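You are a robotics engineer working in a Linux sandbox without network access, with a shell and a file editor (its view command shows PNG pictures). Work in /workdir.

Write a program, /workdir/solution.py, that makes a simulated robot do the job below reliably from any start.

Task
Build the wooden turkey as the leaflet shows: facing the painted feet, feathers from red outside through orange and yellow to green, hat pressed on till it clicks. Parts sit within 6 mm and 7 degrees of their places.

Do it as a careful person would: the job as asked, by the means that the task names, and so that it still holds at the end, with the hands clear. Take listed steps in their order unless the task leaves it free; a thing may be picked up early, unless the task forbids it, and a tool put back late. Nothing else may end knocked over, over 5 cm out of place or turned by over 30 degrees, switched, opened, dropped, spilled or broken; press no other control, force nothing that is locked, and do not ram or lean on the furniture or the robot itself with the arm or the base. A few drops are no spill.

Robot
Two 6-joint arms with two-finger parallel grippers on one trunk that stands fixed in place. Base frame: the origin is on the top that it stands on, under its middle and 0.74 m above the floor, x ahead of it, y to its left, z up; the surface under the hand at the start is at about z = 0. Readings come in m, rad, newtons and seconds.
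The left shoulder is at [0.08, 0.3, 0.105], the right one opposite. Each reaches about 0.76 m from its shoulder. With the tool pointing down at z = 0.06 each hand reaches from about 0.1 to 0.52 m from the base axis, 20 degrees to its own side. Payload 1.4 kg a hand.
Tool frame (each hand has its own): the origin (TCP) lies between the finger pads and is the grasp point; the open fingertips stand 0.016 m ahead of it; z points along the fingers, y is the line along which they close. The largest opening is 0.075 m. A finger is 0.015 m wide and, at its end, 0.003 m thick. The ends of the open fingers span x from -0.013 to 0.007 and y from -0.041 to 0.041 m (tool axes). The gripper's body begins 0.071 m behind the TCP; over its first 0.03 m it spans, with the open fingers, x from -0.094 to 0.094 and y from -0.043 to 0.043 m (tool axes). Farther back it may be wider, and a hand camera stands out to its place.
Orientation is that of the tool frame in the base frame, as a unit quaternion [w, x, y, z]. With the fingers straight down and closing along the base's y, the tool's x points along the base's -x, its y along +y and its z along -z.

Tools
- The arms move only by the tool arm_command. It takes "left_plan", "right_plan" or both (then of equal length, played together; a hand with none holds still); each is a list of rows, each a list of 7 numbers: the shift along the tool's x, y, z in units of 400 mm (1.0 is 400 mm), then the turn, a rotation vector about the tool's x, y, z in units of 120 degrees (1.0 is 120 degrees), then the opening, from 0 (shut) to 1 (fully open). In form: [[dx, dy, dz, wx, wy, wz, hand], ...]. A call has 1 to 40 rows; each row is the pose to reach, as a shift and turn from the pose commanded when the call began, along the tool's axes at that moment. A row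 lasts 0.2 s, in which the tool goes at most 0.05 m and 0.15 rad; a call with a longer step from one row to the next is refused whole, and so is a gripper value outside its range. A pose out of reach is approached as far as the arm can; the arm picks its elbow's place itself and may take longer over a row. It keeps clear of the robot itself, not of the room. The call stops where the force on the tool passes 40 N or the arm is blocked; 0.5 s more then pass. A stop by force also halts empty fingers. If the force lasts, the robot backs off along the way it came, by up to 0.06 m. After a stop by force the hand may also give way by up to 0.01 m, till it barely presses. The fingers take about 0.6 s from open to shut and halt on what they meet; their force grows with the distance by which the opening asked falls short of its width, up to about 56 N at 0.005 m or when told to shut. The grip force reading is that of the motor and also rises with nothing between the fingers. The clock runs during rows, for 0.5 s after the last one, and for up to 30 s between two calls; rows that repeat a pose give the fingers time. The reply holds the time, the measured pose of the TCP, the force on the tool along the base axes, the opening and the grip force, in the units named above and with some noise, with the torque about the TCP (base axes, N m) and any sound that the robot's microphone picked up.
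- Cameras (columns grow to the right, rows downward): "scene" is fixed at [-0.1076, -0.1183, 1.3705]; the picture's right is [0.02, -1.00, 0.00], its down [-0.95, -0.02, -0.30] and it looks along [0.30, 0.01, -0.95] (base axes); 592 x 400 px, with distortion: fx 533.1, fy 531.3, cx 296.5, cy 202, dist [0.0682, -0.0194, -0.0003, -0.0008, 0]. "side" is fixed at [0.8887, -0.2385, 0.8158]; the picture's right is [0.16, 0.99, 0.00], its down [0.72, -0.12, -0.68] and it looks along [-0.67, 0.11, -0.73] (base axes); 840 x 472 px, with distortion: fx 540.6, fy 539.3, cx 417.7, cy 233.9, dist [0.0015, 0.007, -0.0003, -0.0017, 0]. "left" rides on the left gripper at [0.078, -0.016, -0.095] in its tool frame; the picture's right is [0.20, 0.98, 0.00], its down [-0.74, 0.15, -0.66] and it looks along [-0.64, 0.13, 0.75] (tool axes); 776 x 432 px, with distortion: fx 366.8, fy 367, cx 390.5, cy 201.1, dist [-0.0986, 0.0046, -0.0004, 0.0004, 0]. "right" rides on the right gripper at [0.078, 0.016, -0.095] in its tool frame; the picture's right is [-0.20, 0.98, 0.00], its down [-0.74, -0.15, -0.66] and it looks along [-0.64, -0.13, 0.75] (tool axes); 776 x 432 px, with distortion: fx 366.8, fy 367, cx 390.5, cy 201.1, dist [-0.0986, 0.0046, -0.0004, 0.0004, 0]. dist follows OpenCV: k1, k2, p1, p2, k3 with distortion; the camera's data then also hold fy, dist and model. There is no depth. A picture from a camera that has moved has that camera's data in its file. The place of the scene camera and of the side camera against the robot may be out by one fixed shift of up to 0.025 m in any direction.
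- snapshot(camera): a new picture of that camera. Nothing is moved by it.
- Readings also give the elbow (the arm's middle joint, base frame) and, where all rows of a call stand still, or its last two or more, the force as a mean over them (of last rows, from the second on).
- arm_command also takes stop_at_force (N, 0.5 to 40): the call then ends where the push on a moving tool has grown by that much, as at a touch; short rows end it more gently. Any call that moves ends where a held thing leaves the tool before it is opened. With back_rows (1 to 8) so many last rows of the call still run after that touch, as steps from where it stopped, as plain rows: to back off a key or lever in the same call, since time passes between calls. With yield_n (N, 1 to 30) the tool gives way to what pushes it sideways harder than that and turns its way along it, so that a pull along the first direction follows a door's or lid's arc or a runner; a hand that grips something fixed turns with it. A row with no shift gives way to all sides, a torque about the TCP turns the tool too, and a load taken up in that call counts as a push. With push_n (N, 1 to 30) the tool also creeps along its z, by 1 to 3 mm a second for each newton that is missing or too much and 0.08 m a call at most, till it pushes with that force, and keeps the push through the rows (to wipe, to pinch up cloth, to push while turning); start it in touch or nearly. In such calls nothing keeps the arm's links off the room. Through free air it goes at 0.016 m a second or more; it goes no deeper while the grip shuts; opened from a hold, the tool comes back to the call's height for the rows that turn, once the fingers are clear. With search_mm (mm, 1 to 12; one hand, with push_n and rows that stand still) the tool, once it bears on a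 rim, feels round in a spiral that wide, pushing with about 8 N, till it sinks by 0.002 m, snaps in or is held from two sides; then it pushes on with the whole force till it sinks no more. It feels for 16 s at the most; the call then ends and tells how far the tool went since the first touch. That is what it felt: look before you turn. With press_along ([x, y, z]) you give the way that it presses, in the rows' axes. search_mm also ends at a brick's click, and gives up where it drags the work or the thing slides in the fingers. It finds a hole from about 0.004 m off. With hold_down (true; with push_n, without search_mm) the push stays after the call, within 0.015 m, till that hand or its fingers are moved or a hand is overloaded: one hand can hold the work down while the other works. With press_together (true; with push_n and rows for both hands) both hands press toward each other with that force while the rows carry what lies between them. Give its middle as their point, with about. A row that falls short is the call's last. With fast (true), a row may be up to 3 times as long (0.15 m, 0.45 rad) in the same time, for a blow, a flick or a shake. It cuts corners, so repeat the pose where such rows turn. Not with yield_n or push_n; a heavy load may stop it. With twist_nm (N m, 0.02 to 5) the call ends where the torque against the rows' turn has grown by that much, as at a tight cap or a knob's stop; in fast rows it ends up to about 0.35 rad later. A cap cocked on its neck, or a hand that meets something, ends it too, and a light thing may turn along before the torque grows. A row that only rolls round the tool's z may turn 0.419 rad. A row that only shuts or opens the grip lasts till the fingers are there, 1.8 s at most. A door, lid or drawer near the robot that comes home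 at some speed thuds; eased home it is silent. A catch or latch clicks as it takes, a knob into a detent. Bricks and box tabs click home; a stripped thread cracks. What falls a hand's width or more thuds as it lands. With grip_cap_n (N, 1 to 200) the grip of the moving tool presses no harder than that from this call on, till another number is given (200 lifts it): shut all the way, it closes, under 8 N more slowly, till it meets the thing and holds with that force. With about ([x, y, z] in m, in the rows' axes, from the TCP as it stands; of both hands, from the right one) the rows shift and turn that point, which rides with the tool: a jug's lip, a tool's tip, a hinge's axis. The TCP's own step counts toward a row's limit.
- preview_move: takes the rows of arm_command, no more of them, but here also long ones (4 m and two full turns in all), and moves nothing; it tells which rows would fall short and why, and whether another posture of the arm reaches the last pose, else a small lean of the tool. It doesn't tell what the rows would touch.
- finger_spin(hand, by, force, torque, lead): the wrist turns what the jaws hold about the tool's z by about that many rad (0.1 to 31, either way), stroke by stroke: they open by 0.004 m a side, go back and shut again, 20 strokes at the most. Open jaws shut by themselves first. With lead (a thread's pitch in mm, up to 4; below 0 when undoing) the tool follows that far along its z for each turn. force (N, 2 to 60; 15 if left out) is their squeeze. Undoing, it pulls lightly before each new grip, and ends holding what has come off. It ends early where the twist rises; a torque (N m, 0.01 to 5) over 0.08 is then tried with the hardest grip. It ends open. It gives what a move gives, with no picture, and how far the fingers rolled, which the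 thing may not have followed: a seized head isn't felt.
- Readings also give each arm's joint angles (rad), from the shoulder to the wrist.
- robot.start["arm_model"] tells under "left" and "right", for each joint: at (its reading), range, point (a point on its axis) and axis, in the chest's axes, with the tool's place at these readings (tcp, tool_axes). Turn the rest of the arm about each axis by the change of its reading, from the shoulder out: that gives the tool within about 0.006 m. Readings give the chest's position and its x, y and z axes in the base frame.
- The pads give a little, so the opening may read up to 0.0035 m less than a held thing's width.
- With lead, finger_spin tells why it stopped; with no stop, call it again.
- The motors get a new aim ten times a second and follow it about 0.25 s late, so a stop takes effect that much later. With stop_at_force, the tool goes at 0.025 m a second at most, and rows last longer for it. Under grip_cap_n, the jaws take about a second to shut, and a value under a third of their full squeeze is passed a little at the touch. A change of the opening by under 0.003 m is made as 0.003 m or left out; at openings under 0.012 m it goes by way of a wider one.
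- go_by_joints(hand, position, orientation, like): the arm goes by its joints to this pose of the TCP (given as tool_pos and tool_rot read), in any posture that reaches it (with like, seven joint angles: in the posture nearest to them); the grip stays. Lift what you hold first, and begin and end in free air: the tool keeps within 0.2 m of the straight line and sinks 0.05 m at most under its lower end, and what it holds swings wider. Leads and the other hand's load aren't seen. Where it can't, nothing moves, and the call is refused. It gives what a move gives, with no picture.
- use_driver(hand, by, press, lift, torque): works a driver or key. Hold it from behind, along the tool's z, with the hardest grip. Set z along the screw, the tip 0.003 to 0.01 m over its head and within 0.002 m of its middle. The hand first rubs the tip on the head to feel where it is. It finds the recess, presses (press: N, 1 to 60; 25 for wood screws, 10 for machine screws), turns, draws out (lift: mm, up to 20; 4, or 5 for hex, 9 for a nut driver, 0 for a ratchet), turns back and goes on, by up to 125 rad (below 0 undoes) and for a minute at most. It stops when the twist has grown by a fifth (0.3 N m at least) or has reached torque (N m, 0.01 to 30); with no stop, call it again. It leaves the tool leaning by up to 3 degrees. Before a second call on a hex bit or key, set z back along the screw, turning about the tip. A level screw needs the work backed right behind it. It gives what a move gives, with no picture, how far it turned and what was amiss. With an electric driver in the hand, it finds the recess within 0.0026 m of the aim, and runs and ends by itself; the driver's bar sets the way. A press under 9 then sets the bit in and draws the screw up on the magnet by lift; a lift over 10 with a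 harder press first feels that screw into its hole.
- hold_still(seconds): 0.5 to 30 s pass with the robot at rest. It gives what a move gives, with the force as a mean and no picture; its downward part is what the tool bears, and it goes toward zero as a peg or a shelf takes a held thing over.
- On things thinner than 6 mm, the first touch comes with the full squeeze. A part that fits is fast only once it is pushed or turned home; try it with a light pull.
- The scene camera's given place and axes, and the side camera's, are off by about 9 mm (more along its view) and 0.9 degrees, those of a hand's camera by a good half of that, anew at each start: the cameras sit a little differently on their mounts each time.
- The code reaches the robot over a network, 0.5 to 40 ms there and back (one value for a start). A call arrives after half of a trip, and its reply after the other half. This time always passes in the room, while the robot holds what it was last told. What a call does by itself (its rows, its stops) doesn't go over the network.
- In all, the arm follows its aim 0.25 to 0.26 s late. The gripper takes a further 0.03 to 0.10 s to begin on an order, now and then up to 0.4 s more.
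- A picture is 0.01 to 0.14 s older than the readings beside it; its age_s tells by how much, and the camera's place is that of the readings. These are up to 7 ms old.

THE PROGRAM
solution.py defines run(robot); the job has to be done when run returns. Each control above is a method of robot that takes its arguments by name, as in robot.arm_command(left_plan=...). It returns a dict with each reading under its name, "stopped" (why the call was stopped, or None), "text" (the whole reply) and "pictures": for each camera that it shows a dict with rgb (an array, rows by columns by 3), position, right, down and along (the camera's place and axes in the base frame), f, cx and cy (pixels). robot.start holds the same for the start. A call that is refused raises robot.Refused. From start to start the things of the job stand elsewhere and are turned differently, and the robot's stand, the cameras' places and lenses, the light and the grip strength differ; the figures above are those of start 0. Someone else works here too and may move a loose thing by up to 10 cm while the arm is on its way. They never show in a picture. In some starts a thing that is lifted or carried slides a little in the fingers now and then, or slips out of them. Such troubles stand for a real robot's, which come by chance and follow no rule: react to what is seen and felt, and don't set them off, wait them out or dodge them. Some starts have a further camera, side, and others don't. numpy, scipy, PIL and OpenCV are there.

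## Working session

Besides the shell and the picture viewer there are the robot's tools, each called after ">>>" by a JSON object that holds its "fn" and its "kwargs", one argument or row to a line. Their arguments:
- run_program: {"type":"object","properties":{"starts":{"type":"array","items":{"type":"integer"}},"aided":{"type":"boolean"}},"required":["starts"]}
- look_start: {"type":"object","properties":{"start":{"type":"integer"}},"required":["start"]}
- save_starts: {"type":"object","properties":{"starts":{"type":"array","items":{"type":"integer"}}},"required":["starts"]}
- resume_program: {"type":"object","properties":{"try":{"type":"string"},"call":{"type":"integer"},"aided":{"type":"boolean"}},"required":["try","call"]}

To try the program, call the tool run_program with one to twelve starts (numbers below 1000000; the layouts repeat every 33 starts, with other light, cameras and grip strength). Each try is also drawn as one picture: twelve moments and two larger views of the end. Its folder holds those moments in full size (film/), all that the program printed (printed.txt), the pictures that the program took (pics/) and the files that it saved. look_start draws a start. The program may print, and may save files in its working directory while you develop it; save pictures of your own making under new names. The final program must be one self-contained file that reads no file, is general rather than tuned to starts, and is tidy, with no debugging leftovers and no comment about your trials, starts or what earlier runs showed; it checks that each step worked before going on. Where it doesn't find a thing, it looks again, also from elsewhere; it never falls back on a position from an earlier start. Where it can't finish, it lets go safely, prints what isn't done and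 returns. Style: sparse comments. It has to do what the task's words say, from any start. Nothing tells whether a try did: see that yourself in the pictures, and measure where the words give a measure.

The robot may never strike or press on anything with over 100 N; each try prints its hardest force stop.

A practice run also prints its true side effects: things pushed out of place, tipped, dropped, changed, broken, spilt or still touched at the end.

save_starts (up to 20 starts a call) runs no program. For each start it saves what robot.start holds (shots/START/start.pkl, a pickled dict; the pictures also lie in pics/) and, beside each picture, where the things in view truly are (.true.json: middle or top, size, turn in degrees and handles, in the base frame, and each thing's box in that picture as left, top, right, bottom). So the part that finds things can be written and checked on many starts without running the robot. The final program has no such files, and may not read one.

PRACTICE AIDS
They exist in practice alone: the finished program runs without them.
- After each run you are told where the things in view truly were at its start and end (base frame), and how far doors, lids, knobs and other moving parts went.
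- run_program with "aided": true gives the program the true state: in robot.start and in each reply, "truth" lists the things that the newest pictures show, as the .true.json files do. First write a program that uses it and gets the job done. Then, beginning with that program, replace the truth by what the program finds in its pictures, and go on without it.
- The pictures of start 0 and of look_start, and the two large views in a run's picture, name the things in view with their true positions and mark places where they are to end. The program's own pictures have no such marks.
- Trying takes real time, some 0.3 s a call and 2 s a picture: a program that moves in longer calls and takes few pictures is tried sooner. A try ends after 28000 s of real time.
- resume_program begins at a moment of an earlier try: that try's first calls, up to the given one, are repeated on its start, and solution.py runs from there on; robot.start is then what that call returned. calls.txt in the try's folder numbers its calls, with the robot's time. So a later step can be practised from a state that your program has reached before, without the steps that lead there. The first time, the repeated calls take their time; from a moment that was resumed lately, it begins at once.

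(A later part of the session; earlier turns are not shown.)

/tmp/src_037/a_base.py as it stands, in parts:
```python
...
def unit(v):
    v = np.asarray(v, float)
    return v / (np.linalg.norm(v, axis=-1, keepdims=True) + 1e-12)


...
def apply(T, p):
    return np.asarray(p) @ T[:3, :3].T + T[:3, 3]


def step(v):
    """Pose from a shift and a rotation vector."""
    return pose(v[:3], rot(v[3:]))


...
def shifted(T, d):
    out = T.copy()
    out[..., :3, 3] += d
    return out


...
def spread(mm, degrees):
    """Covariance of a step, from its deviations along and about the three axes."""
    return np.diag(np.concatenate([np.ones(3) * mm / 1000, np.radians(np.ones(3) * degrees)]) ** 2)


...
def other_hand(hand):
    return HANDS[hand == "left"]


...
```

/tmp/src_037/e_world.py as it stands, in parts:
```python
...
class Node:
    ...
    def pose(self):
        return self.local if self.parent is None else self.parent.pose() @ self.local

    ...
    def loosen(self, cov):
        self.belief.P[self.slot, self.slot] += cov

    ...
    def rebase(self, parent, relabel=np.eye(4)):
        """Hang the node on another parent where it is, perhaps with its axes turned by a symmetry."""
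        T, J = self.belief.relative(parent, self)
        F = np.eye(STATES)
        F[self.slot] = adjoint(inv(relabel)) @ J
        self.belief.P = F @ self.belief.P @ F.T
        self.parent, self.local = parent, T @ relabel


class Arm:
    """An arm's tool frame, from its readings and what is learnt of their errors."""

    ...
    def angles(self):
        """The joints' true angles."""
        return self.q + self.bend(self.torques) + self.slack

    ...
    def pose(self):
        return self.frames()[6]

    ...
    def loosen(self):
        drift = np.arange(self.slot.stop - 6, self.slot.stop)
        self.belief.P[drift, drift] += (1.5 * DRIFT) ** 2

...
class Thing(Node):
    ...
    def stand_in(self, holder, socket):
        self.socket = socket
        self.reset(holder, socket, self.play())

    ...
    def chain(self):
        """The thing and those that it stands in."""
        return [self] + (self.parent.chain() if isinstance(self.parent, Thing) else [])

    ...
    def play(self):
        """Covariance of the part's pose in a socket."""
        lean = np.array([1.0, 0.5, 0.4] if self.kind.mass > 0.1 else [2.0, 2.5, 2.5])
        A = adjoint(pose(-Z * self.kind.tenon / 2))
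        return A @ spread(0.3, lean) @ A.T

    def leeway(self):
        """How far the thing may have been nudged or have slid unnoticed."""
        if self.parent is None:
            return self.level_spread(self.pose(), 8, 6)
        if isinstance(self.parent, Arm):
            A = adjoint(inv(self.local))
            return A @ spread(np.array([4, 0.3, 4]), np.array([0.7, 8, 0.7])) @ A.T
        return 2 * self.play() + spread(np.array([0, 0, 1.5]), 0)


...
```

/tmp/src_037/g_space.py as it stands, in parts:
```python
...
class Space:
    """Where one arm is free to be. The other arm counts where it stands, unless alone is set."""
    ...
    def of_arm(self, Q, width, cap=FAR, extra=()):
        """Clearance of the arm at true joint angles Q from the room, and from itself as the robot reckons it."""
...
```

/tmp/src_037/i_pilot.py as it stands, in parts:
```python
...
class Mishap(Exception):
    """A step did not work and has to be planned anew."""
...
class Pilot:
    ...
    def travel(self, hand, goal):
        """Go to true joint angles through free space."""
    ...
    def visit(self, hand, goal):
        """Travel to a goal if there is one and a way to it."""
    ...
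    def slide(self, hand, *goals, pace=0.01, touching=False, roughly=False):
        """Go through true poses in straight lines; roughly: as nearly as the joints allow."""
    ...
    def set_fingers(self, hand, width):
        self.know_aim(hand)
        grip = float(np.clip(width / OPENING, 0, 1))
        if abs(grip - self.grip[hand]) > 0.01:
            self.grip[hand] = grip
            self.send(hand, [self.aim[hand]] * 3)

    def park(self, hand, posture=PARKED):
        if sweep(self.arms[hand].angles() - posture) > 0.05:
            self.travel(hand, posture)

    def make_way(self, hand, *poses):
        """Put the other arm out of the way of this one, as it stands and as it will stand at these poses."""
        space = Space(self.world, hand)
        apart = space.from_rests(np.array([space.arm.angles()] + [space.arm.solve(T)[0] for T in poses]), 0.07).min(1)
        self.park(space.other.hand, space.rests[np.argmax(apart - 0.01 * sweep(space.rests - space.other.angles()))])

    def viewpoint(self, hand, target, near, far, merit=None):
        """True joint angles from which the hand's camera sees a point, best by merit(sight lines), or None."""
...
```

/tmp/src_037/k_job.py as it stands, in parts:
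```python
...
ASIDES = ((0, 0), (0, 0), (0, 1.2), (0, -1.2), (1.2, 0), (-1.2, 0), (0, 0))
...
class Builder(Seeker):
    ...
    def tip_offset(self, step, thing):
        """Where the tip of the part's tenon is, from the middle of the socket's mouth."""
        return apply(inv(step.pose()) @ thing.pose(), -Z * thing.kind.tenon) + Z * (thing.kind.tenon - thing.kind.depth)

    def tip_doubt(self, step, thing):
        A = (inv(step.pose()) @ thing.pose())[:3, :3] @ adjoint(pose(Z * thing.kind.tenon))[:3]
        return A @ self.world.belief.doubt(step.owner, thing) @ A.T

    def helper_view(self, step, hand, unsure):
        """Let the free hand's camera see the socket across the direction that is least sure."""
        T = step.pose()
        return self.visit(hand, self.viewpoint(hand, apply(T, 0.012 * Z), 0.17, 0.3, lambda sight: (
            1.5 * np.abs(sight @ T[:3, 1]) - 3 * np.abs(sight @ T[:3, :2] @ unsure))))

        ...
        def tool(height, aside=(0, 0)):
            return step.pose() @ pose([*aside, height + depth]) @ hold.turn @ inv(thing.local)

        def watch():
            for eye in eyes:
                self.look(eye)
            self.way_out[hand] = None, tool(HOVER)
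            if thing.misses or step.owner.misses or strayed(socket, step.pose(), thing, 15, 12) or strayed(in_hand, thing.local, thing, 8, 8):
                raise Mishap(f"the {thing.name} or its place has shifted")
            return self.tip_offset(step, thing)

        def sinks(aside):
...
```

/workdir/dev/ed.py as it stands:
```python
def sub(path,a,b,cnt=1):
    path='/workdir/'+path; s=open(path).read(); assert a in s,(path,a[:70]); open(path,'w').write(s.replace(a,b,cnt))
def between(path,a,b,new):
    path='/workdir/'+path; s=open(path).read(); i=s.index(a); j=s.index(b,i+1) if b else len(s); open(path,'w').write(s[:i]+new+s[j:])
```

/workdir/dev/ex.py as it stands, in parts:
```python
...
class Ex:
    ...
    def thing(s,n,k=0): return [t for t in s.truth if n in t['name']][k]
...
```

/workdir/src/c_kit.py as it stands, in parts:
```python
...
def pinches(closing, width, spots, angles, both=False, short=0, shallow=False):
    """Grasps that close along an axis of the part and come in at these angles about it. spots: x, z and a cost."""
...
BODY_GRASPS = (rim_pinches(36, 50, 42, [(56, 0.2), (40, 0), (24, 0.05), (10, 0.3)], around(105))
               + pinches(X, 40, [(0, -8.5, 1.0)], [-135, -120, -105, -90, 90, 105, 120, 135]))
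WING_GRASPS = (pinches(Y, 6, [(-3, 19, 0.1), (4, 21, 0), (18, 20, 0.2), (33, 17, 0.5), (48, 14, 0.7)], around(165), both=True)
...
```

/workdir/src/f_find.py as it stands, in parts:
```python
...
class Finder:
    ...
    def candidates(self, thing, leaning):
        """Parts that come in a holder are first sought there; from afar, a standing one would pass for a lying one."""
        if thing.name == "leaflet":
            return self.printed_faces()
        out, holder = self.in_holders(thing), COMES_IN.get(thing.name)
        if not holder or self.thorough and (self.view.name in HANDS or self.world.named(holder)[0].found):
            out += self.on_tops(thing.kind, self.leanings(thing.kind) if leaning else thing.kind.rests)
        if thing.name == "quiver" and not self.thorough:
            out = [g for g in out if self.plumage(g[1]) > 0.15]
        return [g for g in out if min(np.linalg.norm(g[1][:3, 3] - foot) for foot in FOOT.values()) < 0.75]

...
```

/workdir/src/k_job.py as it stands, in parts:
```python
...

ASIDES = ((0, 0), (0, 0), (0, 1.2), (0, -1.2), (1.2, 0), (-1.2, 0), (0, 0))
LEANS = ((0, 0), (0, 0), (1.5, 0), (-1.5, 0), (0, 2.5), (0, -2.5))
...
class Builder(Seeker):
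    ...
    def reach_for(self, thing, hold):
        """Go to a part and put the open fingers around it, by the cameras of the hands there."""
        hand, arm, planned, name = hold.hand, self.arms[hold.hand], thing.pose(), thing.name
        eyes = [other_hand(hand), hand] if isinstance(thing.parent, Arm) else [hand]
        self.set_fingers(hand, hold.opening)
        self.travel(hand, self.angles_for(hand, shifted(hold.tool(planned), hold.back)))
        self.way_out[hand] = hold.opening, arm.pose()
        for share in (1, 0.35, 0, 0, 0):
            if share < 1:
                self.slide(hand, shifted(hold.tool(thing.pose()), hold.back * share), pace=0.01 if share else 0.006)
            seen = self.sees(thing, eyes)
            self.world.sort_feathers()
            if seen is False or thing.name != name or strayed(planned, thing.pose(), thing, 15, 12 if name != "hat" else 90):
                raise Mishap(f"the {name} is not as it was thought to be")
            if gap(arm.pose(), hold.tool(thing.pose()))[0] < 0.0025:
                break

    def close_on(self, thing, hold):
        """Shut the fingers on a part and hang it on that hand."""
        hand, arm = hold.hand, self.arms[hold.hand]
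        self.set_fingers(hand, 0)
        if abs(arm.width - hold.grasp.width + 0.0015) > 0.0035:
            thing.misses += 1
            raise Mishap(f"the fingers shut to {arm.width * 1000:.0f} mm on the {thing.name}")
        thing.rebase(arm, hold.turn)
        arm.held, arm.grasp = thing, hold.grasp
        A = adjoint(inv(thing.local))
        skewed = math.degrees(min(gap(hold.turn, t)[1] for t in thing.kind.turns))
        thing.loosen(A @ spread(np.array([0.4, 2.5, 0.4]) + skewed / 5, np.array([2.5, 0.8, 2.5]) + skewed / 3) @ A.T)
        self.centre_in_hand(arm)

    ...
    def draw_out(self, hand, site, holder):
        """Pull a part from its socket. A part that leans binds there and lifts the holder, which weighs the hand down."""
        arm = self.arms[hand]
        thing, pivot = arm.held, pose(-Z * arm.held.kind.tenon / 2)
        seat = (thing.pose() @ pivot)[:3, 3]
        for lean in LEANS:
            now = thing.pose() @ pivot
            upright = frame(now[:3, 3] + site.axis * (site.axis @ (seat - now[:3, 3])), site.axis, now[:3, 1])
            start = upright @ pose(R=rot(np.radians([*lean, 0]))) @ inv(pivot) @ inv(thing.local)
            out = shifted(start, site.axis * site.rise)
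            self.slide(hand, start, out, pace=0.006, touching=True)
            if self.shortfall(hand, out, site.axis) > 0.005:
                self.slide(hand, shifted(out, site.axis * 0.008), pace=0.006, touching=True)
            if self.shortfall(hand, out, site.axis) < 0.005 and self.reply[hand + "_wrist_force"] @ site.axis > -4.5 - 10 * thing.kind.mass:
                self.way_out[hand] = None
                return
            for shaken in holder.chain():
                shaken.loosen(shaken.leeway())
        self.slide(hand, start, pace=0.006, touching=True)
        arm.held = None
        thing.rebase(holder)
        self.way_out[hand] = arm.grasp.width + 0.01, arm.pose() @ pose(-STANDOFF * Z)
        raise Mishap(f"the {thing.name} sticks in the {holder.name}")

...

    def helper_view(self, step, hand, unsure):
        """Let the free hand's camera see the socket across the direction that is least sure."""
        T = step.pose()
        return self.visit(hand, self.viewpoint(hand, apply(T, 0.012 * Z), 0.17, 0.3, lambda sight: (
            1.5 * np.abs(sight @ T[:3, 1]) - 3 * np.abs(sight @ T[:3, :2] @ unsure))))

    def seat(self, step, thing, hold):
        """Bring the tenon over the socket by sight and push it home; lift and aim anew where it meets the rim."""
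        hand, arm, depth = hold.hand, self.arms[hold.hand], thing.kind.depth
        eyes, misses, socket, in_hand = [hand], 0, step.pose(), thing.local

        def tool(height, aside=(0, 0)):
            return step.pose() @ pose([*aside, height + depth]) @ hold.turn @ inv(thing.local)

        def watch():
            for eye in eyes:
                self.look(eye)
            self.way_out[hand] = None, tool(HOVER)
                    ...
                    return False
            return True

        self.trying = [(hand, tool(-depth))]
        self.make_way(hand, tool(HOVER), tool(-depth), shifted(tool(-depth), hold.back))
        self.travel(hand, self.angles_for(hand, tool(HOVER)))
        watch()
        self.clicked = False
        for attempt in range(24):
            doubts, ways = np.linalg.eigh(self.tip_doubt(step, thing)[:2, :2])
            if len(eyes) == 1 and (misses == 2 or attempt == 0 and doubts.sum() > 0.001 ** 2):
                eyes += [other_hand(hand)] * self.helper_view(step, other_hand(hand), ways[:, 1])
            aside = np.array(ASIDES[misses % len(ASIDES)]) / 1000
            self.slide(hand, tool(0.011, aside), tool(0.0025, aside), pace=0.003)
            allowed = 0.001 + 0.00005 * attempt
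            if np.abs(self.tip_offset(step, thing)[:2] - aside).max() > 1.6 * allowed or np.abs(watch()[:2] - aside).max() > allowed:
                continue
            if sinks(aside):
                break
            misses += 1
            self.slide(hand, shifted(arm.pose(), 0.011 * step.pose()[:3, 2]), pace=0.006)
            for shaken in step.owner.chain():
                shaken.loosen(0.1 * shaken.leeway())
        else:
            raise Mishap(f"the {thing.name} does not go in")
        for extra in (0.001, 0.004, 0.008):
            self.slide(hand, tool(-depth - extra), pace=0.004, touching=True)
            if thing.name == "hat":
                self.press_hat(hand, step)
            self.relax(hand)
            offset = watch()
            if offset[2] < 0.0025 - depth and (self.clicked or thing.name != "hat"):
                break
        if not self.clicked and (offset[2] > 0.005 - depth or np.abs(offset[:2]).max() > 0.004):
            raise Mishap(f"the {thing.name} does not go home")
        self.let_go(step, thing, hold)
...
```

View /tmp/m.jpg

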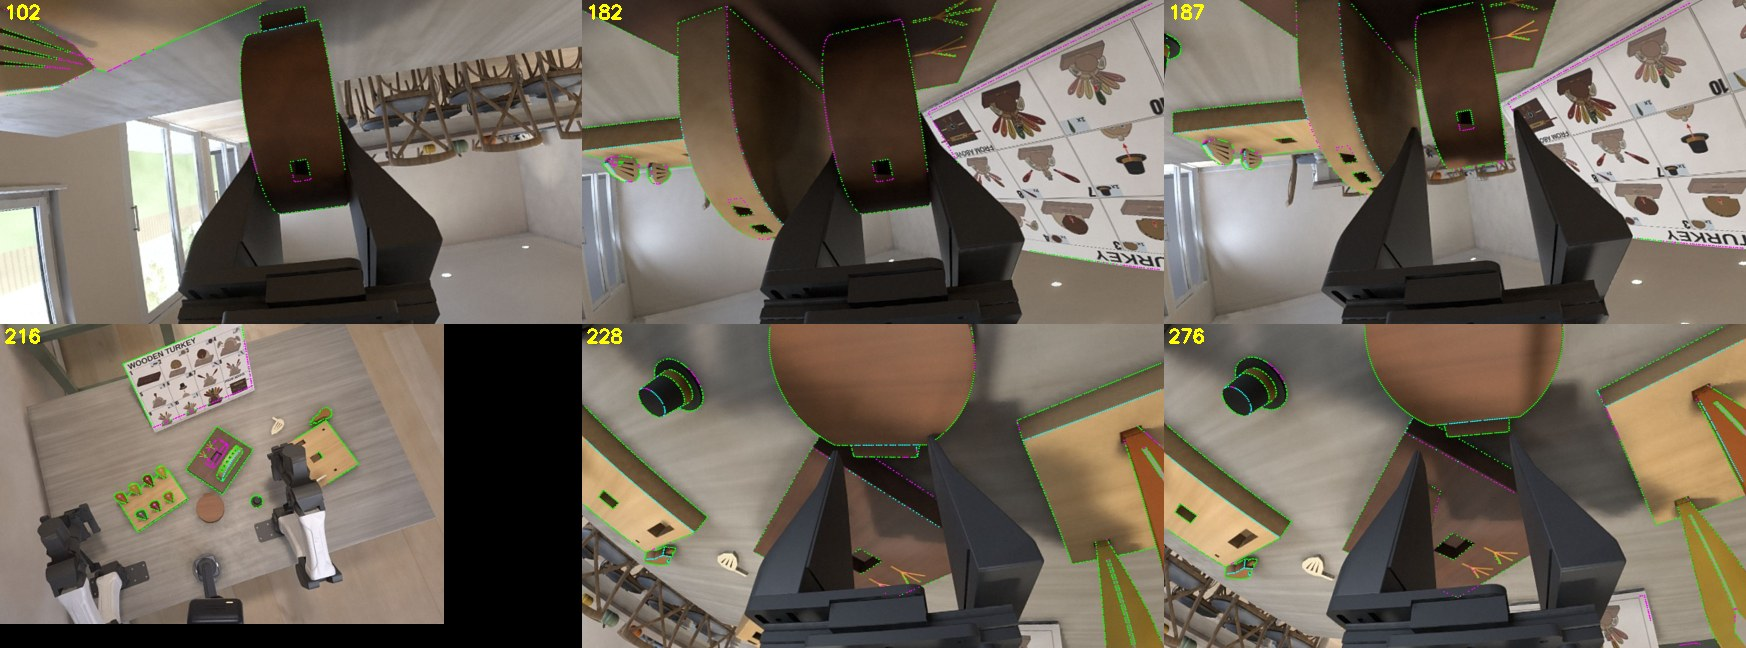

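```bash
cd /workdir; ls runs/037_start39 | grep -v "^v0\|^v1\|^state" | xargs; ls runs/037_start39/film | xargs; cat dev/j2.py | head -30; cd dev; python3 j2.py 037_start39 right 182 216 | cut -c1-220; cd ..; dev/M 037_start39 3 0.5 192 203 217
```

```text
calls.txt film film.png log.txt pics printed.txt rec.pkl solution.py
00_0s.png 01_50s.png 02_99s.png 03_171s.png 04_279s.png 05_379s.png 06_574s.png 07_702s.png 08_866s.png 09_1050s.png 10_1261s.png 11_1481s.png
import sys,glob,os,pickle; sys.path.insert(0,'/workdir/src')
from a_base import *
np.set_printoptions(precision=1,suppress=True,linewidth=250)
run,hand,a,b=sys.argv[1:5]
rec=pickle.load(open(glob.glob(f'/workdir/runs/{run}*/rec.pkl')[0],'rb'))['rec']
T0=None
for n,name,kw,out in rec:
    if int(a)<=n<=int(b) and name not in('preview_move','snapshot') and isinstance(out,dict):
        T=pose(out[hand+'_tool_pos'],Rotation.from_quat(np.roll(out[hand+'_tool_rot'],-1)).as_matrix())
        if T0 is None: T0=T
        print(n,name,len(kw.get(hand+'_plan',[])),'d',(T[:3,3]-T0[:3,3])*1000,'r',np.degrees(rotvec(T[:3,:3]@T0[:3,:3].T)),'F',out[hand+'_wrist_force'],'M',out[hand+'_torque'],'w',out[hand+'_gripper_width']); T0=T
184 arm_command 3 d [0. 0. 0.] r [0. 0. 0.] F [-1.2, -1.2, 0.0] M [-0.01, 0.0, 0.0] w 0.0517
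186 arm_command 7 d [-14.8  16.5  24.5] r [-0.5  0.   0.3] F [-0.3, -3.3, -1.4] M [-0.01, -0.03, 0.01] w 0.0517
189 arm_command 3 d [-0.4  0.5  0.3] r [ 0.1  0.  -0.3] F [-1.1, -2.7, -1.0] M [-0.01, 0.0, 0.01] w 0.0361
191 arm_command 20 d [-164.2 -372.6  -23. ] r [ 17.9   5.7 -25.7] F [2.1, -0.7, 0.8] M [0.0, 0.0, -0.03] w 0.0357
194 arm_command 5 d [  4.8 -16.1 -30. ] r [ 0.  -0.2  0. ] F [0.9, 1.6, 1.0] M [0.03, 0.02, 0.0] w 0.0357
197 arm_command 5 d [  3.5 -10.2 -16.9] r [ 0.1 -0.5  0.1] F [0.6, -0.4, 1.1] M [0.02, 0.01, 0.0] w 0.0357
200 arm_command 3 d [-0.3 -0.2 -0.5] r [-0.1  0.2 -0.1] F [0.3, 0.2, 3.7] M [0.06, 0.06, 0.0] w 0.0049
202 arm_command 11 d [ 0.1 -0.5 34.8] r [ 0.3  0.4 -0. ] F [-0.3, -1.0, -2.2] M [0.0, 0.0, -0.01] w 0.0049
205 arm_command 15 d [149.7 185.5 105.5] r [-16.6  27.  100.4] F [-1.9, -1.2, -2.1] M [0.01, -0.04, -0.01] w 0.0049
207 arm_command 3 d [-0.2  0.   0.2] r [-0.2  0.1  0.2] F [-1.9, 0.0, -2.5] M [0.05, -0.03, 0.0] w 0.035
209 arm_command 2 d [0.1 0.  0.1] r [0. 0. 0.] F [-3.1, -0.6, -2.5] M [0.06, -0.05, -0.01] w 0.035
211 arm_command 3 d [0.1 0.1 0.2] r [0. 0. 0.] F [-1.4, -1.4, -2.0] M [-0.01, -0.05, 0.03] w 0.0
213 arm_command 0 d [0.2 0.1 0.5] r [0. 0. 0.] F [-1.7, -0.6, -1.9] M [0.01, -0.03, 0.02] w 0.0
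215 arm_command 8 d [-119.2   44.8   75.6] r [ 32.2 -25.2 -21.9] F [-0.3, 0.7, 1.5] M [-0.07, -0.07, -0.04] w 0.0
```

View /tmp/m.jpg

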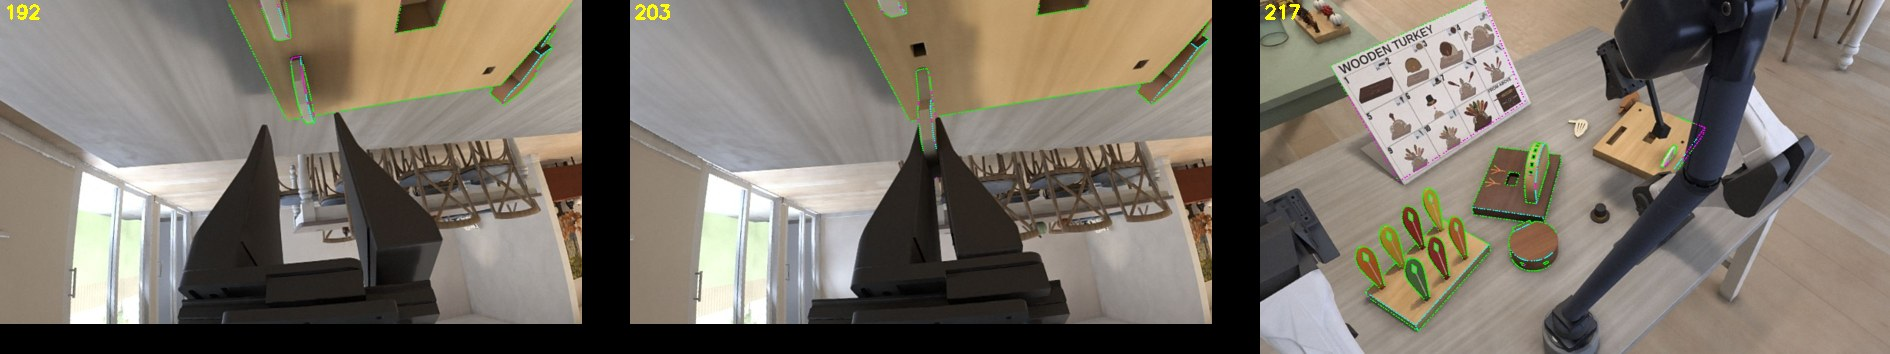

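```bash
cd /workdir; sed -n '1,/^class Step/p' src/h_plan.py
```

```text
from g_space import *

# ---------------------------------------------------------------- choosing grasps

STANDOFF = 0.055
HOVER = 0.014
POKE_HEIGHT = 0.05
HANDOVER_COST = 1.6
HANDOVER_GAPE = 0.02
HAT_FORCES = range(6, 37, 3)
SQUARE = [(np.eye(4), 0)]
ASKEW = SQUARE + [(pose(-0.003 * Z, rot(axis * rad(a * way))), a / 10) for axis, a in ((X, 7), (X, 14), (Z, 18)) for way in (1, -1)]


def squeeze_cost(room, clear):
    """Cost of little room to the joints' ends and little clearance; infinite where there is too little."""
    cost = (np.maximum(0.3 - room, 0) / 0.2) ** 2 + (np.maximum(0.008 - clear, 0) / 0.005) ** 2
    return np.where((room > 0.03) & (clear > 0.0012), cost, np.inf)


class Hold:
    """One way for a hand to hold a part at a site: the tool stands at site @ turn @ grasp, and comes and goes by back."""

    def __init__(self, hand, grasp, turn, cost, opening=OPENING, back=None):
        self.hand, self.grasp, self.turn, self.cost, self.opening, self.back = hand, grasp, turn, cost, opening, back

    def tool(self, site):
        return site @ self.turn @ self.grasp.pose

    def key(self):
        return self.hand, self.grasp


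class Site:
    """A pose where a part stands or is to stand, and the straight way out of it."""

    def __init__(self, thing, T, socket=None, seating=False):
        self.thing, self.pose, self.seating = thing, T, seating
        self.axis = Z if socket is None else socket[:3, 2]
        self.rise = 0.012 if socket is None else max(thing.kind.tenon, thing.kind.depth) + HOVER
        self.force = 24 if seating and thing.name == "hat" else 0


def site_of(thing):
    return Site(thing, thing.pose(), thing.parent and thing.parent.pose() @ thing.socket)


def holds(world, site, hand, grasps, grace=0.0, skews=SQUARE):
    """The ways in which the hand can reach a site with these grasps, take or leave the part and go, cheapest first."""
    thing, arm = site.thing, world.arms[hand]
    space = Space(world, hand, alone=True, ignore=[thing])
    options = [Hold(hand, g, t @ g.pose @ skew_ @ inv(g.pose), g.cost + cost) for g in grasps for t in thing.kind.turns for skew_, cost in skews]
    tools = np.array([h.tool(site.pose) for h in options])
    stages = [arm.solve(shifted(tools, site.axis * site.rise * s)) for s in (0, 0.5, 1)]
    room = np.min([r for _, r in stages], 0) + 20 * grace
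    if site.force:
        pressed = stages[0][0] + joint_loads(arm.frames(stages[0][0]), site.pose[:3, 3], -site.force * site.axis) / STIFFNESS
        room = np.minimum(room, np.minimum(pressed - Q_LOW, Q_HIGH - pressed).min(1) + 0.1)
    slant = (1 + tools[:, :3, 2] @ site.axis) * (0.9 if site.seating else 0.3)
    out = []
    for width in {g.width for g in grasps}:
        k = np.flatnonzero((room > 0.03) & [h.grasp.width == width for h in options])
        clear = np.full(len(k), 0.012)
        for Q, _ in stages:
            if len(k):
                clear = np.minimum(clear, space.of_arm(Q[k], width, 0.012) + grace)
                k, clear = k[clear > 0.0012], clear[clear > 0.0012]
        best = np.full(len(k), np.inf)
        for gape in (0.03, 0.016, 0.008) + ((0.004,) if site.seating else ()):
            opening = min(width + gape, OPENING)
            for way, length in ((0, STANDOFF), (1, STANDOFF), (0, 0.6 * STANDOFF), (6, STANDOFF), (1, 0.6 * STANDOFF)):
                j = np.flatnonzero(best > squeeze_cost(room[k], clear) + 1.0)
                if not len(j):
                    continue
                T = tools[k[j]]
                back = unit(-T[:, :3, 2] + way * 1.5 * site.axis) * length
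                solved = [arm.solve(shifted(T, back * s)) for s in (0, 0.3, 0.6, 1)]
                free = space.of_arm(np.concatenate([q for q, _ in solved]), opening, 0.012, [(thing.shape, site.pose, -0.002)])
                free = free.reshape(4, -1).min(0) + grace
                costs = squeeze_cost(np.minimum(room[k[j]], solved[-1][1] + 0.06 + 20 * grace), np.minimum(clear[j], free))
                costs += 0.1 * min(way, 2) + 10 * (STANDOFF - length) + 8 * (0.03 - gape)
                for i, cost, b in zip(j, costs, back):
                    if cost < best[i]:
                        best[i], options[k[i]].opening, options[k[i]].back = cost, opening, b
        k, best = k[np.isfinite(best)], best[np.isfinite(best)]
        if len(k):
            leaving = arm.solve(shifted(tools[k], np.array([options[i].back for i in k])))[0]
            crowd = space.from_rests(np.concatenate([stages[0][0][k], stages[2][0][k], leaving]), 0.06).reshape(-1, 3, len(k)).min(1).max(0)
            for i, cost in zip(k[crowd > 0.01], (best + ((0.06 - crowd) / 0.018) ** 2)[crowd > 0.01]):
                options[i].cost += cost + slant[i] + world.ill_fame(hand, tools[i])
                out.append(options[i])
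    return sorted(out, key=lambda h: h.cost)


class Meeting:
    """A pose of the part at which one hand passes it to the other."""

    def __init__(self, site, giver, taker):
        self.site, self.giver, self.taker = site, giver, taker


def coming(hand, T, width):
    """The open gripper's shapes on its way to the poses T."""
    backed = np.concatenate([T @ pose(-Z * d) for d in (0, 0.02, 0.04)])
    return slackened(hand_shapes(hand, backed, min(width + HANDOVER_GAPE, OPENING)))


def apart(hold, others):
    """Clearance between a gripper and others of one width on the same part, whichever of the two comes or goes."""
    hand, width = others[0].hand, others[0].grasp.width
    T = inv(np.array([h.tool(np.eye(4)) for h in others])) @ hold.tool(np.eye(4))
    shut = {h: slackened(hand_shapes(h, np.eye(4), w)) for h, w in ((hand, width), (hold.hand, hold.grasp.width))}
    out = clearance(slackened(hand_shapes(hand, inv(T), width)), shut[hold.hand], 0.012)
    for mover, poses, held_width in ((hand, inv(T), width), (hold.hand, T, hold.grasp.width)):
        k = np.flatnonzero(out > 0.003)
        if len(k):
            moving = clearance(coming(mover, poses[k], held_width), shut[other_hand(mover)], 0.012)
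            out[k] = np.minimum(out[k], moving.reshape(3, -1).min(0))
    return out


def meeting(world, thing, giver, taker):
    """A pose of the part that both hands reach well, or None."""
    count, rng = 3000, world.rng
    sites = np.tile(np.eye(4), (count, 1, 1))
    sites[:, :3, :3] = Rotation.random(count, rng).as_matrix()
    sites[:, :3, 3] = rng.uniform([0.2, -0.14, 0.2], [0.46, 0.14, 0.42], (count, 3))
    k, room, angles = np.arange(count), np.full(count, 0.45), {}
    for hold in (giver, taker):
        for back in (0, STANDOFF):
            q, r = world.arms[hold.hand].solve(hold.tool(sites[k]) @ pose(-Z * back))
            angles[hold.hand, back] = np.zeros((count, 6))
            angles[hold.hand, back][k], room[k] = q, np.minimum(room[k], r)
            k = k[room[k] > 0.1]
    k = k[np.argsort(-room[k] + 0.3 * sites[k, 2, 3])[:14]]
    if not len(k):
        return None
    clear = np.full(len(k), 0.025)
    for hold, other in ((giver, taker), (taker, giver)):
        space = Space(world, hold.hand, alone=True, ignore=[thing])
        standing = slackened(space.other.shapes(angles[other.hand, 0][k]))
        for back in (0, STANDOFF):
            Q = angles[hold.hand, back][k]
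            clear = np.minimum(clear, space.of_arm(Q, hold.grasp.width + HANDOVER_GAPE, 0.025))
            clear = np.minimum(clear, clearance(slackened(space.arm.shapes(Q))[8:], standing, 0.025))
        clear = np.minimum(clear, clearance([(thing.shape, sites[k], 0)], space.obstacles() + standing[8:], 0.025))
    best = np.argmax(np.minimum(clear, 0.02) * 20 + room[k] - 9 * (clear < 0.01))
    return Meeting(sites[k[best]], giver, taker) if clear[best] >= 0.01 else None


def partners(thing, hold, grasps):
    """Holds of the other hand to or from which the part can be passed, turned against this one, each at that cost."""
    hold, turns = Hold(hold.hand, hold.grasp, np.eye(4), 0), thing.kind.turns[::max(1, len(thing.kind.turns) // 4)]
    options = [Hold(other_hand(hold.hand), g, t, g.cost + HANDOVER_COST) for g in grasps for t in turns
               if (t @ g.pose)[:3, 2] @ hold.grasp.pose[:3, 2] < 0.5]
    for width in {h.grasp.width for h in options}:
        group = [h for h in options if h.grasp.width == width]
        for partner, clear in zip(group, apart(hold, group)):
            partner.cost += float(squeeze_cost(1, clear - 0.002))
    return [h for h in options if np.isfinite(h.cost)]


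class Route:
    """How a part gets from a first hold, through any meetings of the hands, to the hold that sets it in."""

    def __init__(self, cost, thing, first, meetings, last):
        self.cost, self.thing, self.first, self.meetings, self.last = cost, thing, first, meetings, last


def route(world, starts, ends):
    """The cheapest route found from any of the starts (pairs of part and hold) to any of the ends, or None."""
    firsts = {}
    for thing, hold in sorted(starts, key=lambda s: s[1].cost):
        firsts.setdefault(hold.key(), (thing, hold))
    if not firsts:
        return None
    sample, heap, settled, order = starts[0][0], [], set(), itertools.count()
    grasps = {hand: list(dict.fromkeys(sample.kind.grasps + [g for h, g in firsts if h == hand])) for hand in HANDS}
    ranked, seconds = [hold for _, hold in firsts.values()], {}
    for hold in ranked[:4] + ranked[4::len(ranked) // 8 + 1]:
        for partner in partners(sample, hold, grasps[other_hand(hold.hand)]):
            seconds.setdefault(partner.key(), hold.cost + partner.cost - partner.grasp.cost)
    hands = {hand for hand, _ in firsts}

    def push(cost, hold, taker, meetings, last):
        """Queue a hold with the cost from it to the end, by that and a guess at the cost of getting to it."""
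        first, entry = firsts.get(hold.key()), (cost, hold, taker, meetings, last)
        if first:
            heapq.heappush(heap, (cost + first[1].cost - hold.grasp.cost, next(order), first, entry))
        guess = seconds.get(hold.key(), ranked[0].cost + HANDOVER_COST * (2.6 if hold.hand in hands else 3.3))
        heapq.heappush(heap, (cost + guess, next(order), None, entry))

    for end in ends:
        push(end.cost, end, None, [], end)
    effort = 0
    while heap and effort < 300:
        total, _, first, (cost, hold, taker, meetings, last) = heapq.heappop(heap)
        if hold.key() in settled and not first:
            continue
        effort += 1
        if taker:
            taker = Hold(taker.hand, taker.grasp, inv(hold.turn), 0, min(taker.grasp.width + HANDOVER_GAPE, OPENING))
            meetings = [meeting(world, sample, Hold(hold.hand, hold.grasp, np.eye(4), 0), taker)] + meetings
        if None in meetings:
            continue
        if first:
            return Route(total, *first, meetings, last)
        settled.add(hold.key())
        for giver in partners(sample, hold, grasps[other_hand(hold.hand)]):
            push(cost + giver.cost, giver, hold, meetings, last)
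    return None


def pushed(shape, T, point, way):
    """The poses through which a loose part goes when a point of it is pushed along a level way."""
    gyration, poses = 0.75 * shape.radius, [T]
    for share in np.arange(8) / 8:
        middle = apply(poses[-1], shape.middle)
        lever = np.cross(Z, point + share * way - middle) / gyration
        slip = (way - lever * (lever @ way) / (1 + lever @ lever)) / 8
        poses.append(pose(middle + slip, rot(Z * (lever @ slip) / gyration)) @ pose(-middle) @ poses[-1])
    return np.array(poses)


def settled(thing, T):
    """The pose at rest on the table that is nearest to T."""
    up = max((T[:3, :3] @ (rest @ t)[2, :3] for rest in thing.kind.rests for t in thing.kind.turns), key=lambda v: v[2])
    R = rot(unit(np.cross(up, Z)) * math.acos(min(up[2], 1))) @ T[:3, :3]
    return shifted(lying(thing.shape, R), apply(T, thing.shape.middle) * [1, 1, 0])


def poke(world, thing, hand, point, way):
    """The tool's pose from which the shut fingers can come down beside a point of a part and push it, or None."""
    arm, rng, tools = world.arms[hand], world.rng, []
    for depth in np.repeat([0.008, 0.003, -0.002], 25):
        down = unit(rng.normal(size=3) * [0.25, 0.25, 0] - Z)
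        tip = np.append((point - 0.018 * unit(way))[:2], max(point[2] - depth, 0.002) + 0.007 * math.hypot(*down[:2]))
        tools.append(frame(tip - 0.0154 * down, down, rng.normal(size=3)))
    tools, space = np.array(tools), Space(world, hand, alone=True, ignore=[thing])
    for offset in (0 * Z, 0.02 * Z, POKE_HEIGHT * Z, 0.4 * way, 0.7 * way, way + 0.018 * unit(way), way + POKE_HEIGHT * Z):
        Q, room = arm.solve(shifted(tools, offset))
        tools, Q = tools[room > 0.15], Q[room > 0.15]
        if len(tools):
            tools = tools[space.of_arm(Q, 0, 0.01, [] if offset[:2].any() else [(thing.shape, thing.pose(), 0.004)]) > 0.0012]
        if not len(tools):
            return None
    return tools[np.argmin(tools[:, 2, 3] + 0.1 * tools[:, 2, 2])]


def shove(world, thing):
    """A push that leaves a loose part freer, best where it can be gripped: hand, tool pose, way and the part's pose after it."""
    T, rng, options, pushes = thing.pose(), world.rng, [], []
    points, others = apply(T, thing.shape.probes), Space(world, "left", alone=True, ignore=[thing]).obstacles()[1:]
    for _ in range(300):
        way = rot(Z * rng.uniform(0, 2 * math.pi)) @ X
        lane = points[np.abs((points - rng.choice(points)) @ np.cross(Z, way)) < 0.005]
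        front = lane[lane @ way < (lane @ way).min() + 0.004]
        point, way = front[front[:, 2].argmin()], way * rng.uniform(0.025, 0.07)
        poses = pushed(thing.shape, T, point, way)
        poses = np.concatenate([poses, [settled(thing, poses[-1])]])
        clear = clearance([(thing.shape, poses, 0)], others)
        if clear[:-1].min() > min(clear[0], 0.003) - 0.001:
            end = poses[-1 if clear[-1] > 0 else -2]
            reach = min(np.linalg.norm((apply(end, thing.shape.middle) - foot - 0.27 * X)[:2]) for foot in FOOT.values())
            options.append((0.3 * reach - max(clear[-1], 0) + 0.03 * rng.random(), point, way, end))
    for _, point, way, end in sorted(options, key=lambda o: o[0]):
        for hand in sorted(HANDS, key=lambda h: np.linalg.norm(point - FOOT[h])):
            tool = poke(world, thing, hand, point, way)
            if tool is not None:
                grips = [h for taker in HANDS for h in holds(world, Site(thing, end), taker, thing.kind.grasps)]
                pushes.append((sum(math.exp(-h.cost / 2) for h in grips), hand, tool, way, end))
                break
        if len(pushes) == 25:
            break
    return max(pushes, key=lambda p: p[0])[1:] if pushes else None


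class Step:
```

```bash
cd /workdir/dev; python3 - <<'E'
from ed import *
sub('src/c_kit.py','pinches(X, 40, [(0, -8.5, 1.0)]','pinches(X, 40, [(0, -8.5, 1.0), (0, -11.5, 1.2)]')
sub('src/f_find.py','for foot in FOOT.values()) < 0.75]','for foot in FOOT.values()) < 0.68]')
sub('src/e_world.py','''        self.parent, self.local = parent, T @ relabel
''','''        self.parent, self.local = parent, T @ relabel
        for part in self.belief.parts:
            if isinstance(part, Thing) and part.parent is self:
                part.local, part.socket = inv(relabel) @ part.local, inv(relabel) @ part.socket
''')
sub('src/e_world.py','''        return 2 * self.play() + spread(np.array([0, 0, 1.5]), 0)''','''        return 2 * self.play() + spread(np.array([0, 0, 1.5]), np.array([0, 4 * (self.name == "body"), 0]))''')
sub('src/i_pilot.py','''    def park(self''','''    def ready_fingers(self, hand, width):
        """Set an empty hand's opening, first going clear if the fingers would come near anything."""
        if Space(self.world, hand).of_arm(self.arms[hand].angles()[None], width)[0] < 0.004:
            self.park(hand)
        self.set_fingers(hand, width)

    def park(self''')
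sub('src/k_job.py','''        self.set_fingers(hand, hold.opening)
        self.travel(''','''        self.ready_fingers(hand, hold.opening)
        self.travel(''')
sub('src/k_job.py','''        self.set_fingers(hand, 0)
        self.make_way(hand, start''','''        self.ready_fingers(hand, 0)
        self.make_way(hand, start''')
between('src/k_job.py','    def helper_view','    def seat','''    def helper_view(self, step, hand):
        """Let the free hand's camera see the socket across the line of sight of the hand that holds the part."""
        T = step.pose()
        across = unit(np.cross(T[:3, 2], (T - self.world.cameras[other_hand(hand)].pose())[:3, 3]))
        return self.visit(hand, self.viewpoint(hand, apply(T, 0.012 * Z), 0.17, 0.3, lambda sight: 4 * np.abs(sight @ across)))

''')
between('src/k_job.py','        for attempt in range(24):','        for extra in (0.001','''        for attempt in range(24):
            unsure = attempt == 0 and (thing.name == "wing" or np.trace(self.tip_doubt(step, thing)[:2, :2]) > 0.001 ** 2)
            if len(eyes) == 1 and (unsure or misses > asked):
                eyes, asked = eyes + [other_hand(hand)] * self.helper_view(step, other_hand(hand)), misses
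            aside = np.array(ASIDES[misses]) / 1000
            self.slide(hand, tool(0.011, aside), tool(0.0025, aside), pace=0.003)
            allowed = 0.001 + 0.00005 * attempt
            if np.abs(self.tip_offset(step, thing)[:2] - aside).max() > 1.6 * allowed or np.abs(watch()[:2] - aside).max() > allowed:
                continue
            entered = sinks(aside)
            if entered or misses + 1 == len(ASIDES):
                break
            misses += 1
            self.slide(hand, shifted(arm.pose(), 0.011 * step.pose()[:3, 2]), pace=0.006)
            for shaken in [thing] + step.owner.chain():
                shaken.loosen(shaken.leeway() * (0.5 if shaken.parent else 0.1))
            watch()
        if not entered:
            raise Mishap(f"the {thing.name} does not go in")
''')
sub('src/k_job.py','eyes, misses, socket, in_hand = [hand], 0, step.pose(), thing.local','eyes, misses, asked, entered = [hand], 0, 0, False\n        socket, in_hand = step.pose(), thing.local')
sub('src/k_job.py','ASIDES = ((0, 0), (0, 0), (0, 1.2), (0, -1.2), (1.2, 0), (-1.2, 0), (0, 0))','ASIDES = ((0, 0), (0, 0), (0, 1.2), (0, -1.2))')
sub('src/k_job.py','''        arm.held = None
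        thing.stand_in(step.owner''','''        arm.held = None
        thing.rebase(step.owner, inv(hold.turn))
        thing.stand_in(step.owner''')
E
cd ..; W=170 dev/L 037_start37 | grep -v "fingers [lr]" | awk '/DROPPING body/{p=1} p' | cut -c1-165 | head -24; ls runs/037_start37/v0[01]* | xargs -n1 basename | xargs | sed 's/.jpg//g' | cut -c1-600
```

```text
  DROPPING body call 78 at [ 376.8 -264.5  210.5]
  REPLY 80 None | heard: thud
!!! MISHAP call 84 the body has slipped out of the fingers
 > recover call 84 []
 > overview call 84 
  look 87 scene  [14 seen]
  look 88 side  [15 seen]
 > confirm call 88 []
=== step 1 body call 88 t=109.0 real 136
 > hunt call 88 ['body']
 > overview call 88 
  look 89 scene  [14 seen]
  look 90 side  [15 seen]
  look 93 right stand?(55/53,238,s2,x1)(55/53,240,s0,x2)(55/53,240,s9,x1) [3 seen]
  look 96 right stand?(50/50,253,s1,x1)(49/49,253,s0,x2)(49/49,253,s10,x1) [2 seen]
  look 99 right  [5 seen]
  look 102 right  [3 seen]
  look 105 right  [5 seen]
  look 108 right  [3 seen]
  look 113 left wing?(56/56,18,s0,x0)(50/50,18,s0,x0)(50/50,18,s2,x0) [3 seen]
  look 118 right  [5 seen]
  look 121 right  [9 seen]
  look 124 right  [0 seen]
  look 129 left  [7 seen]
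v0007_scene v0008_side v0011_left v0014_left v0019_right v0022_right v0027_right v0030_right v0033_right v0036_right v0041_right v0044_right v0047_right v0055_right v0060_right v0065_right v0068_right v0071_right v0076_right v0087_scene v0088_side v0089_scene v0090_side v0093_right v0096_right v0099_right v0102_right v0105_right v0108_right v0113_left v0118_right v0121_right v0124_right v0129_left v0132_left v0137_right v0142_right v0145_right v0148_right v0155_left v0158_left v0161_scene v0162_side v0163_scene v0164_side v0167_right v0170_right v0173_right v0176_right v0179_right v0182_right 
```

```bash
cd /workdir; ls; ls src dev; wc -l src/*.py; cat solution.py; cat dev/stub
```

```text
dev
log.txt
pics
runs
shots
solution.py
src
start0
dev:
005_start16.png
005_start4.png
F.pkl
G.pkl
L
M
M.pkl
P.pkl
S
__pycache__
a.png
b.png
ba.py
c.png
cal_009_start0_left.pkl
cal_009_start0_right.pkl
cal_009_start5_left.pkl
cal_009_start5_right.pkl
cams.pkl
cams2.pkl
col.pkl
col.py
col2.py
d.png
dbg.py
dv.py
ed.py
ex.py
f1.py
fit.py
g1.py
g2.py
j1.py
j2.py
j3.py
j4.py
j5.py
j6.py
j7.py
k0.py
k1.py
k10.py
k2.py
k3.py
k4.py
k5.py
k6.py
k7.py
k8.py
k9.py
m0.png
m1.png
m2.png
misses.py
mont.py
o1.txt
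o2.txt
o_00516_0.png
o_00516_1.png
o_00516_10.png
o_00516_11.png
o_00516_12.png
o_00516_13.png
o_00516_14.png
o_00516_15.png
o_00516_16.png
o_00516_17.png
o_00516_18.png
o_00516_19.png
o_00516_2.png
o_00516_20.png
o_00516_21.png
o_00516_22.png
o_00516_23.png
o_00516_24.png
o_00516_25.png
o_00516_26.png
o_00516_27.png
o_00516_3.png
o_00516_4.png
o_00516_5.png
o_00516_6.png
o_00516_7.png
o_00516_8.png
o_00516_9.png
o_0054_0.png
o_0054_1.png
o_0054_2.png
o_0054_3.png
o_0054_4.png
o_0054_5.png
o_0054_6.png
o_0054_7.png
o_0054_8.png
o_0054_9.png
o_00716_11.png
o_00716_12.png
o_00716_13.png
o_00716_14.png
o_00716_15.png
o_00716_17.png
o_00716_19.png
o_00716_20.png
o_00716_21.png
o_00716_22.png
o_00716_23.png
o_00716_5.png
o_00716_6.png
o_00716_7.png
o_00716_9.png
old_kit.py
p1.py
p2.py
p3.py
p4.py
p5.py
pkit.py
q1.py
r1.py
r2.py
s1.py
sim.py
slides.py
stub
t1.py
t2.py
t3.py
t4.py
t5.py
t6.py
topview.py
tr.py
tr_.py
u1.py
u2.py
u3.py
u4.py
u5.py
w1.py

src:
__pycache__
a_base.py
b_shapes.py
c_kit.py
d_vision.py
e_world.py
f_find.py
g_space.py
h_plan.py
i_pilot.py
j_seek.py
k_job.py
   205 src/a_base.py
   168 src/b_shapes.py
   230 src/c_kit.py
   294 src/d_vision.py
   360 src/e_world.py
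   193 src/f_find.py
   158 src/g_space.py
   324 src/h_plan.py
   234 src/i_pilot.py
    73 src/j_seek.py
   416 src/k_job.py
  2655 total
import os,sys; os.environ['OMP_NUM_THREADS']=os.environ['OPENBLAS_NUM_THREADS']='1'; sys.path.insert(0,'/workdir/dev')
from dbg import *
cv2.setNumThreads(1)
def run(robot): whole(robot)
#!/bin/bash
# stub "args"
cat > /workdir/solution.py <<EOF
import os,sys; os.environ['OMP_NUM_THREADS']=os.environ['OPENBLAS_NUM_THREADS']='1'; sys.path.insert(0,'/workdir/dev')
from dbg import *
cv2.setNumThreads(1)
def run(robot): whole(robot${1:+,$1})
EOF
```

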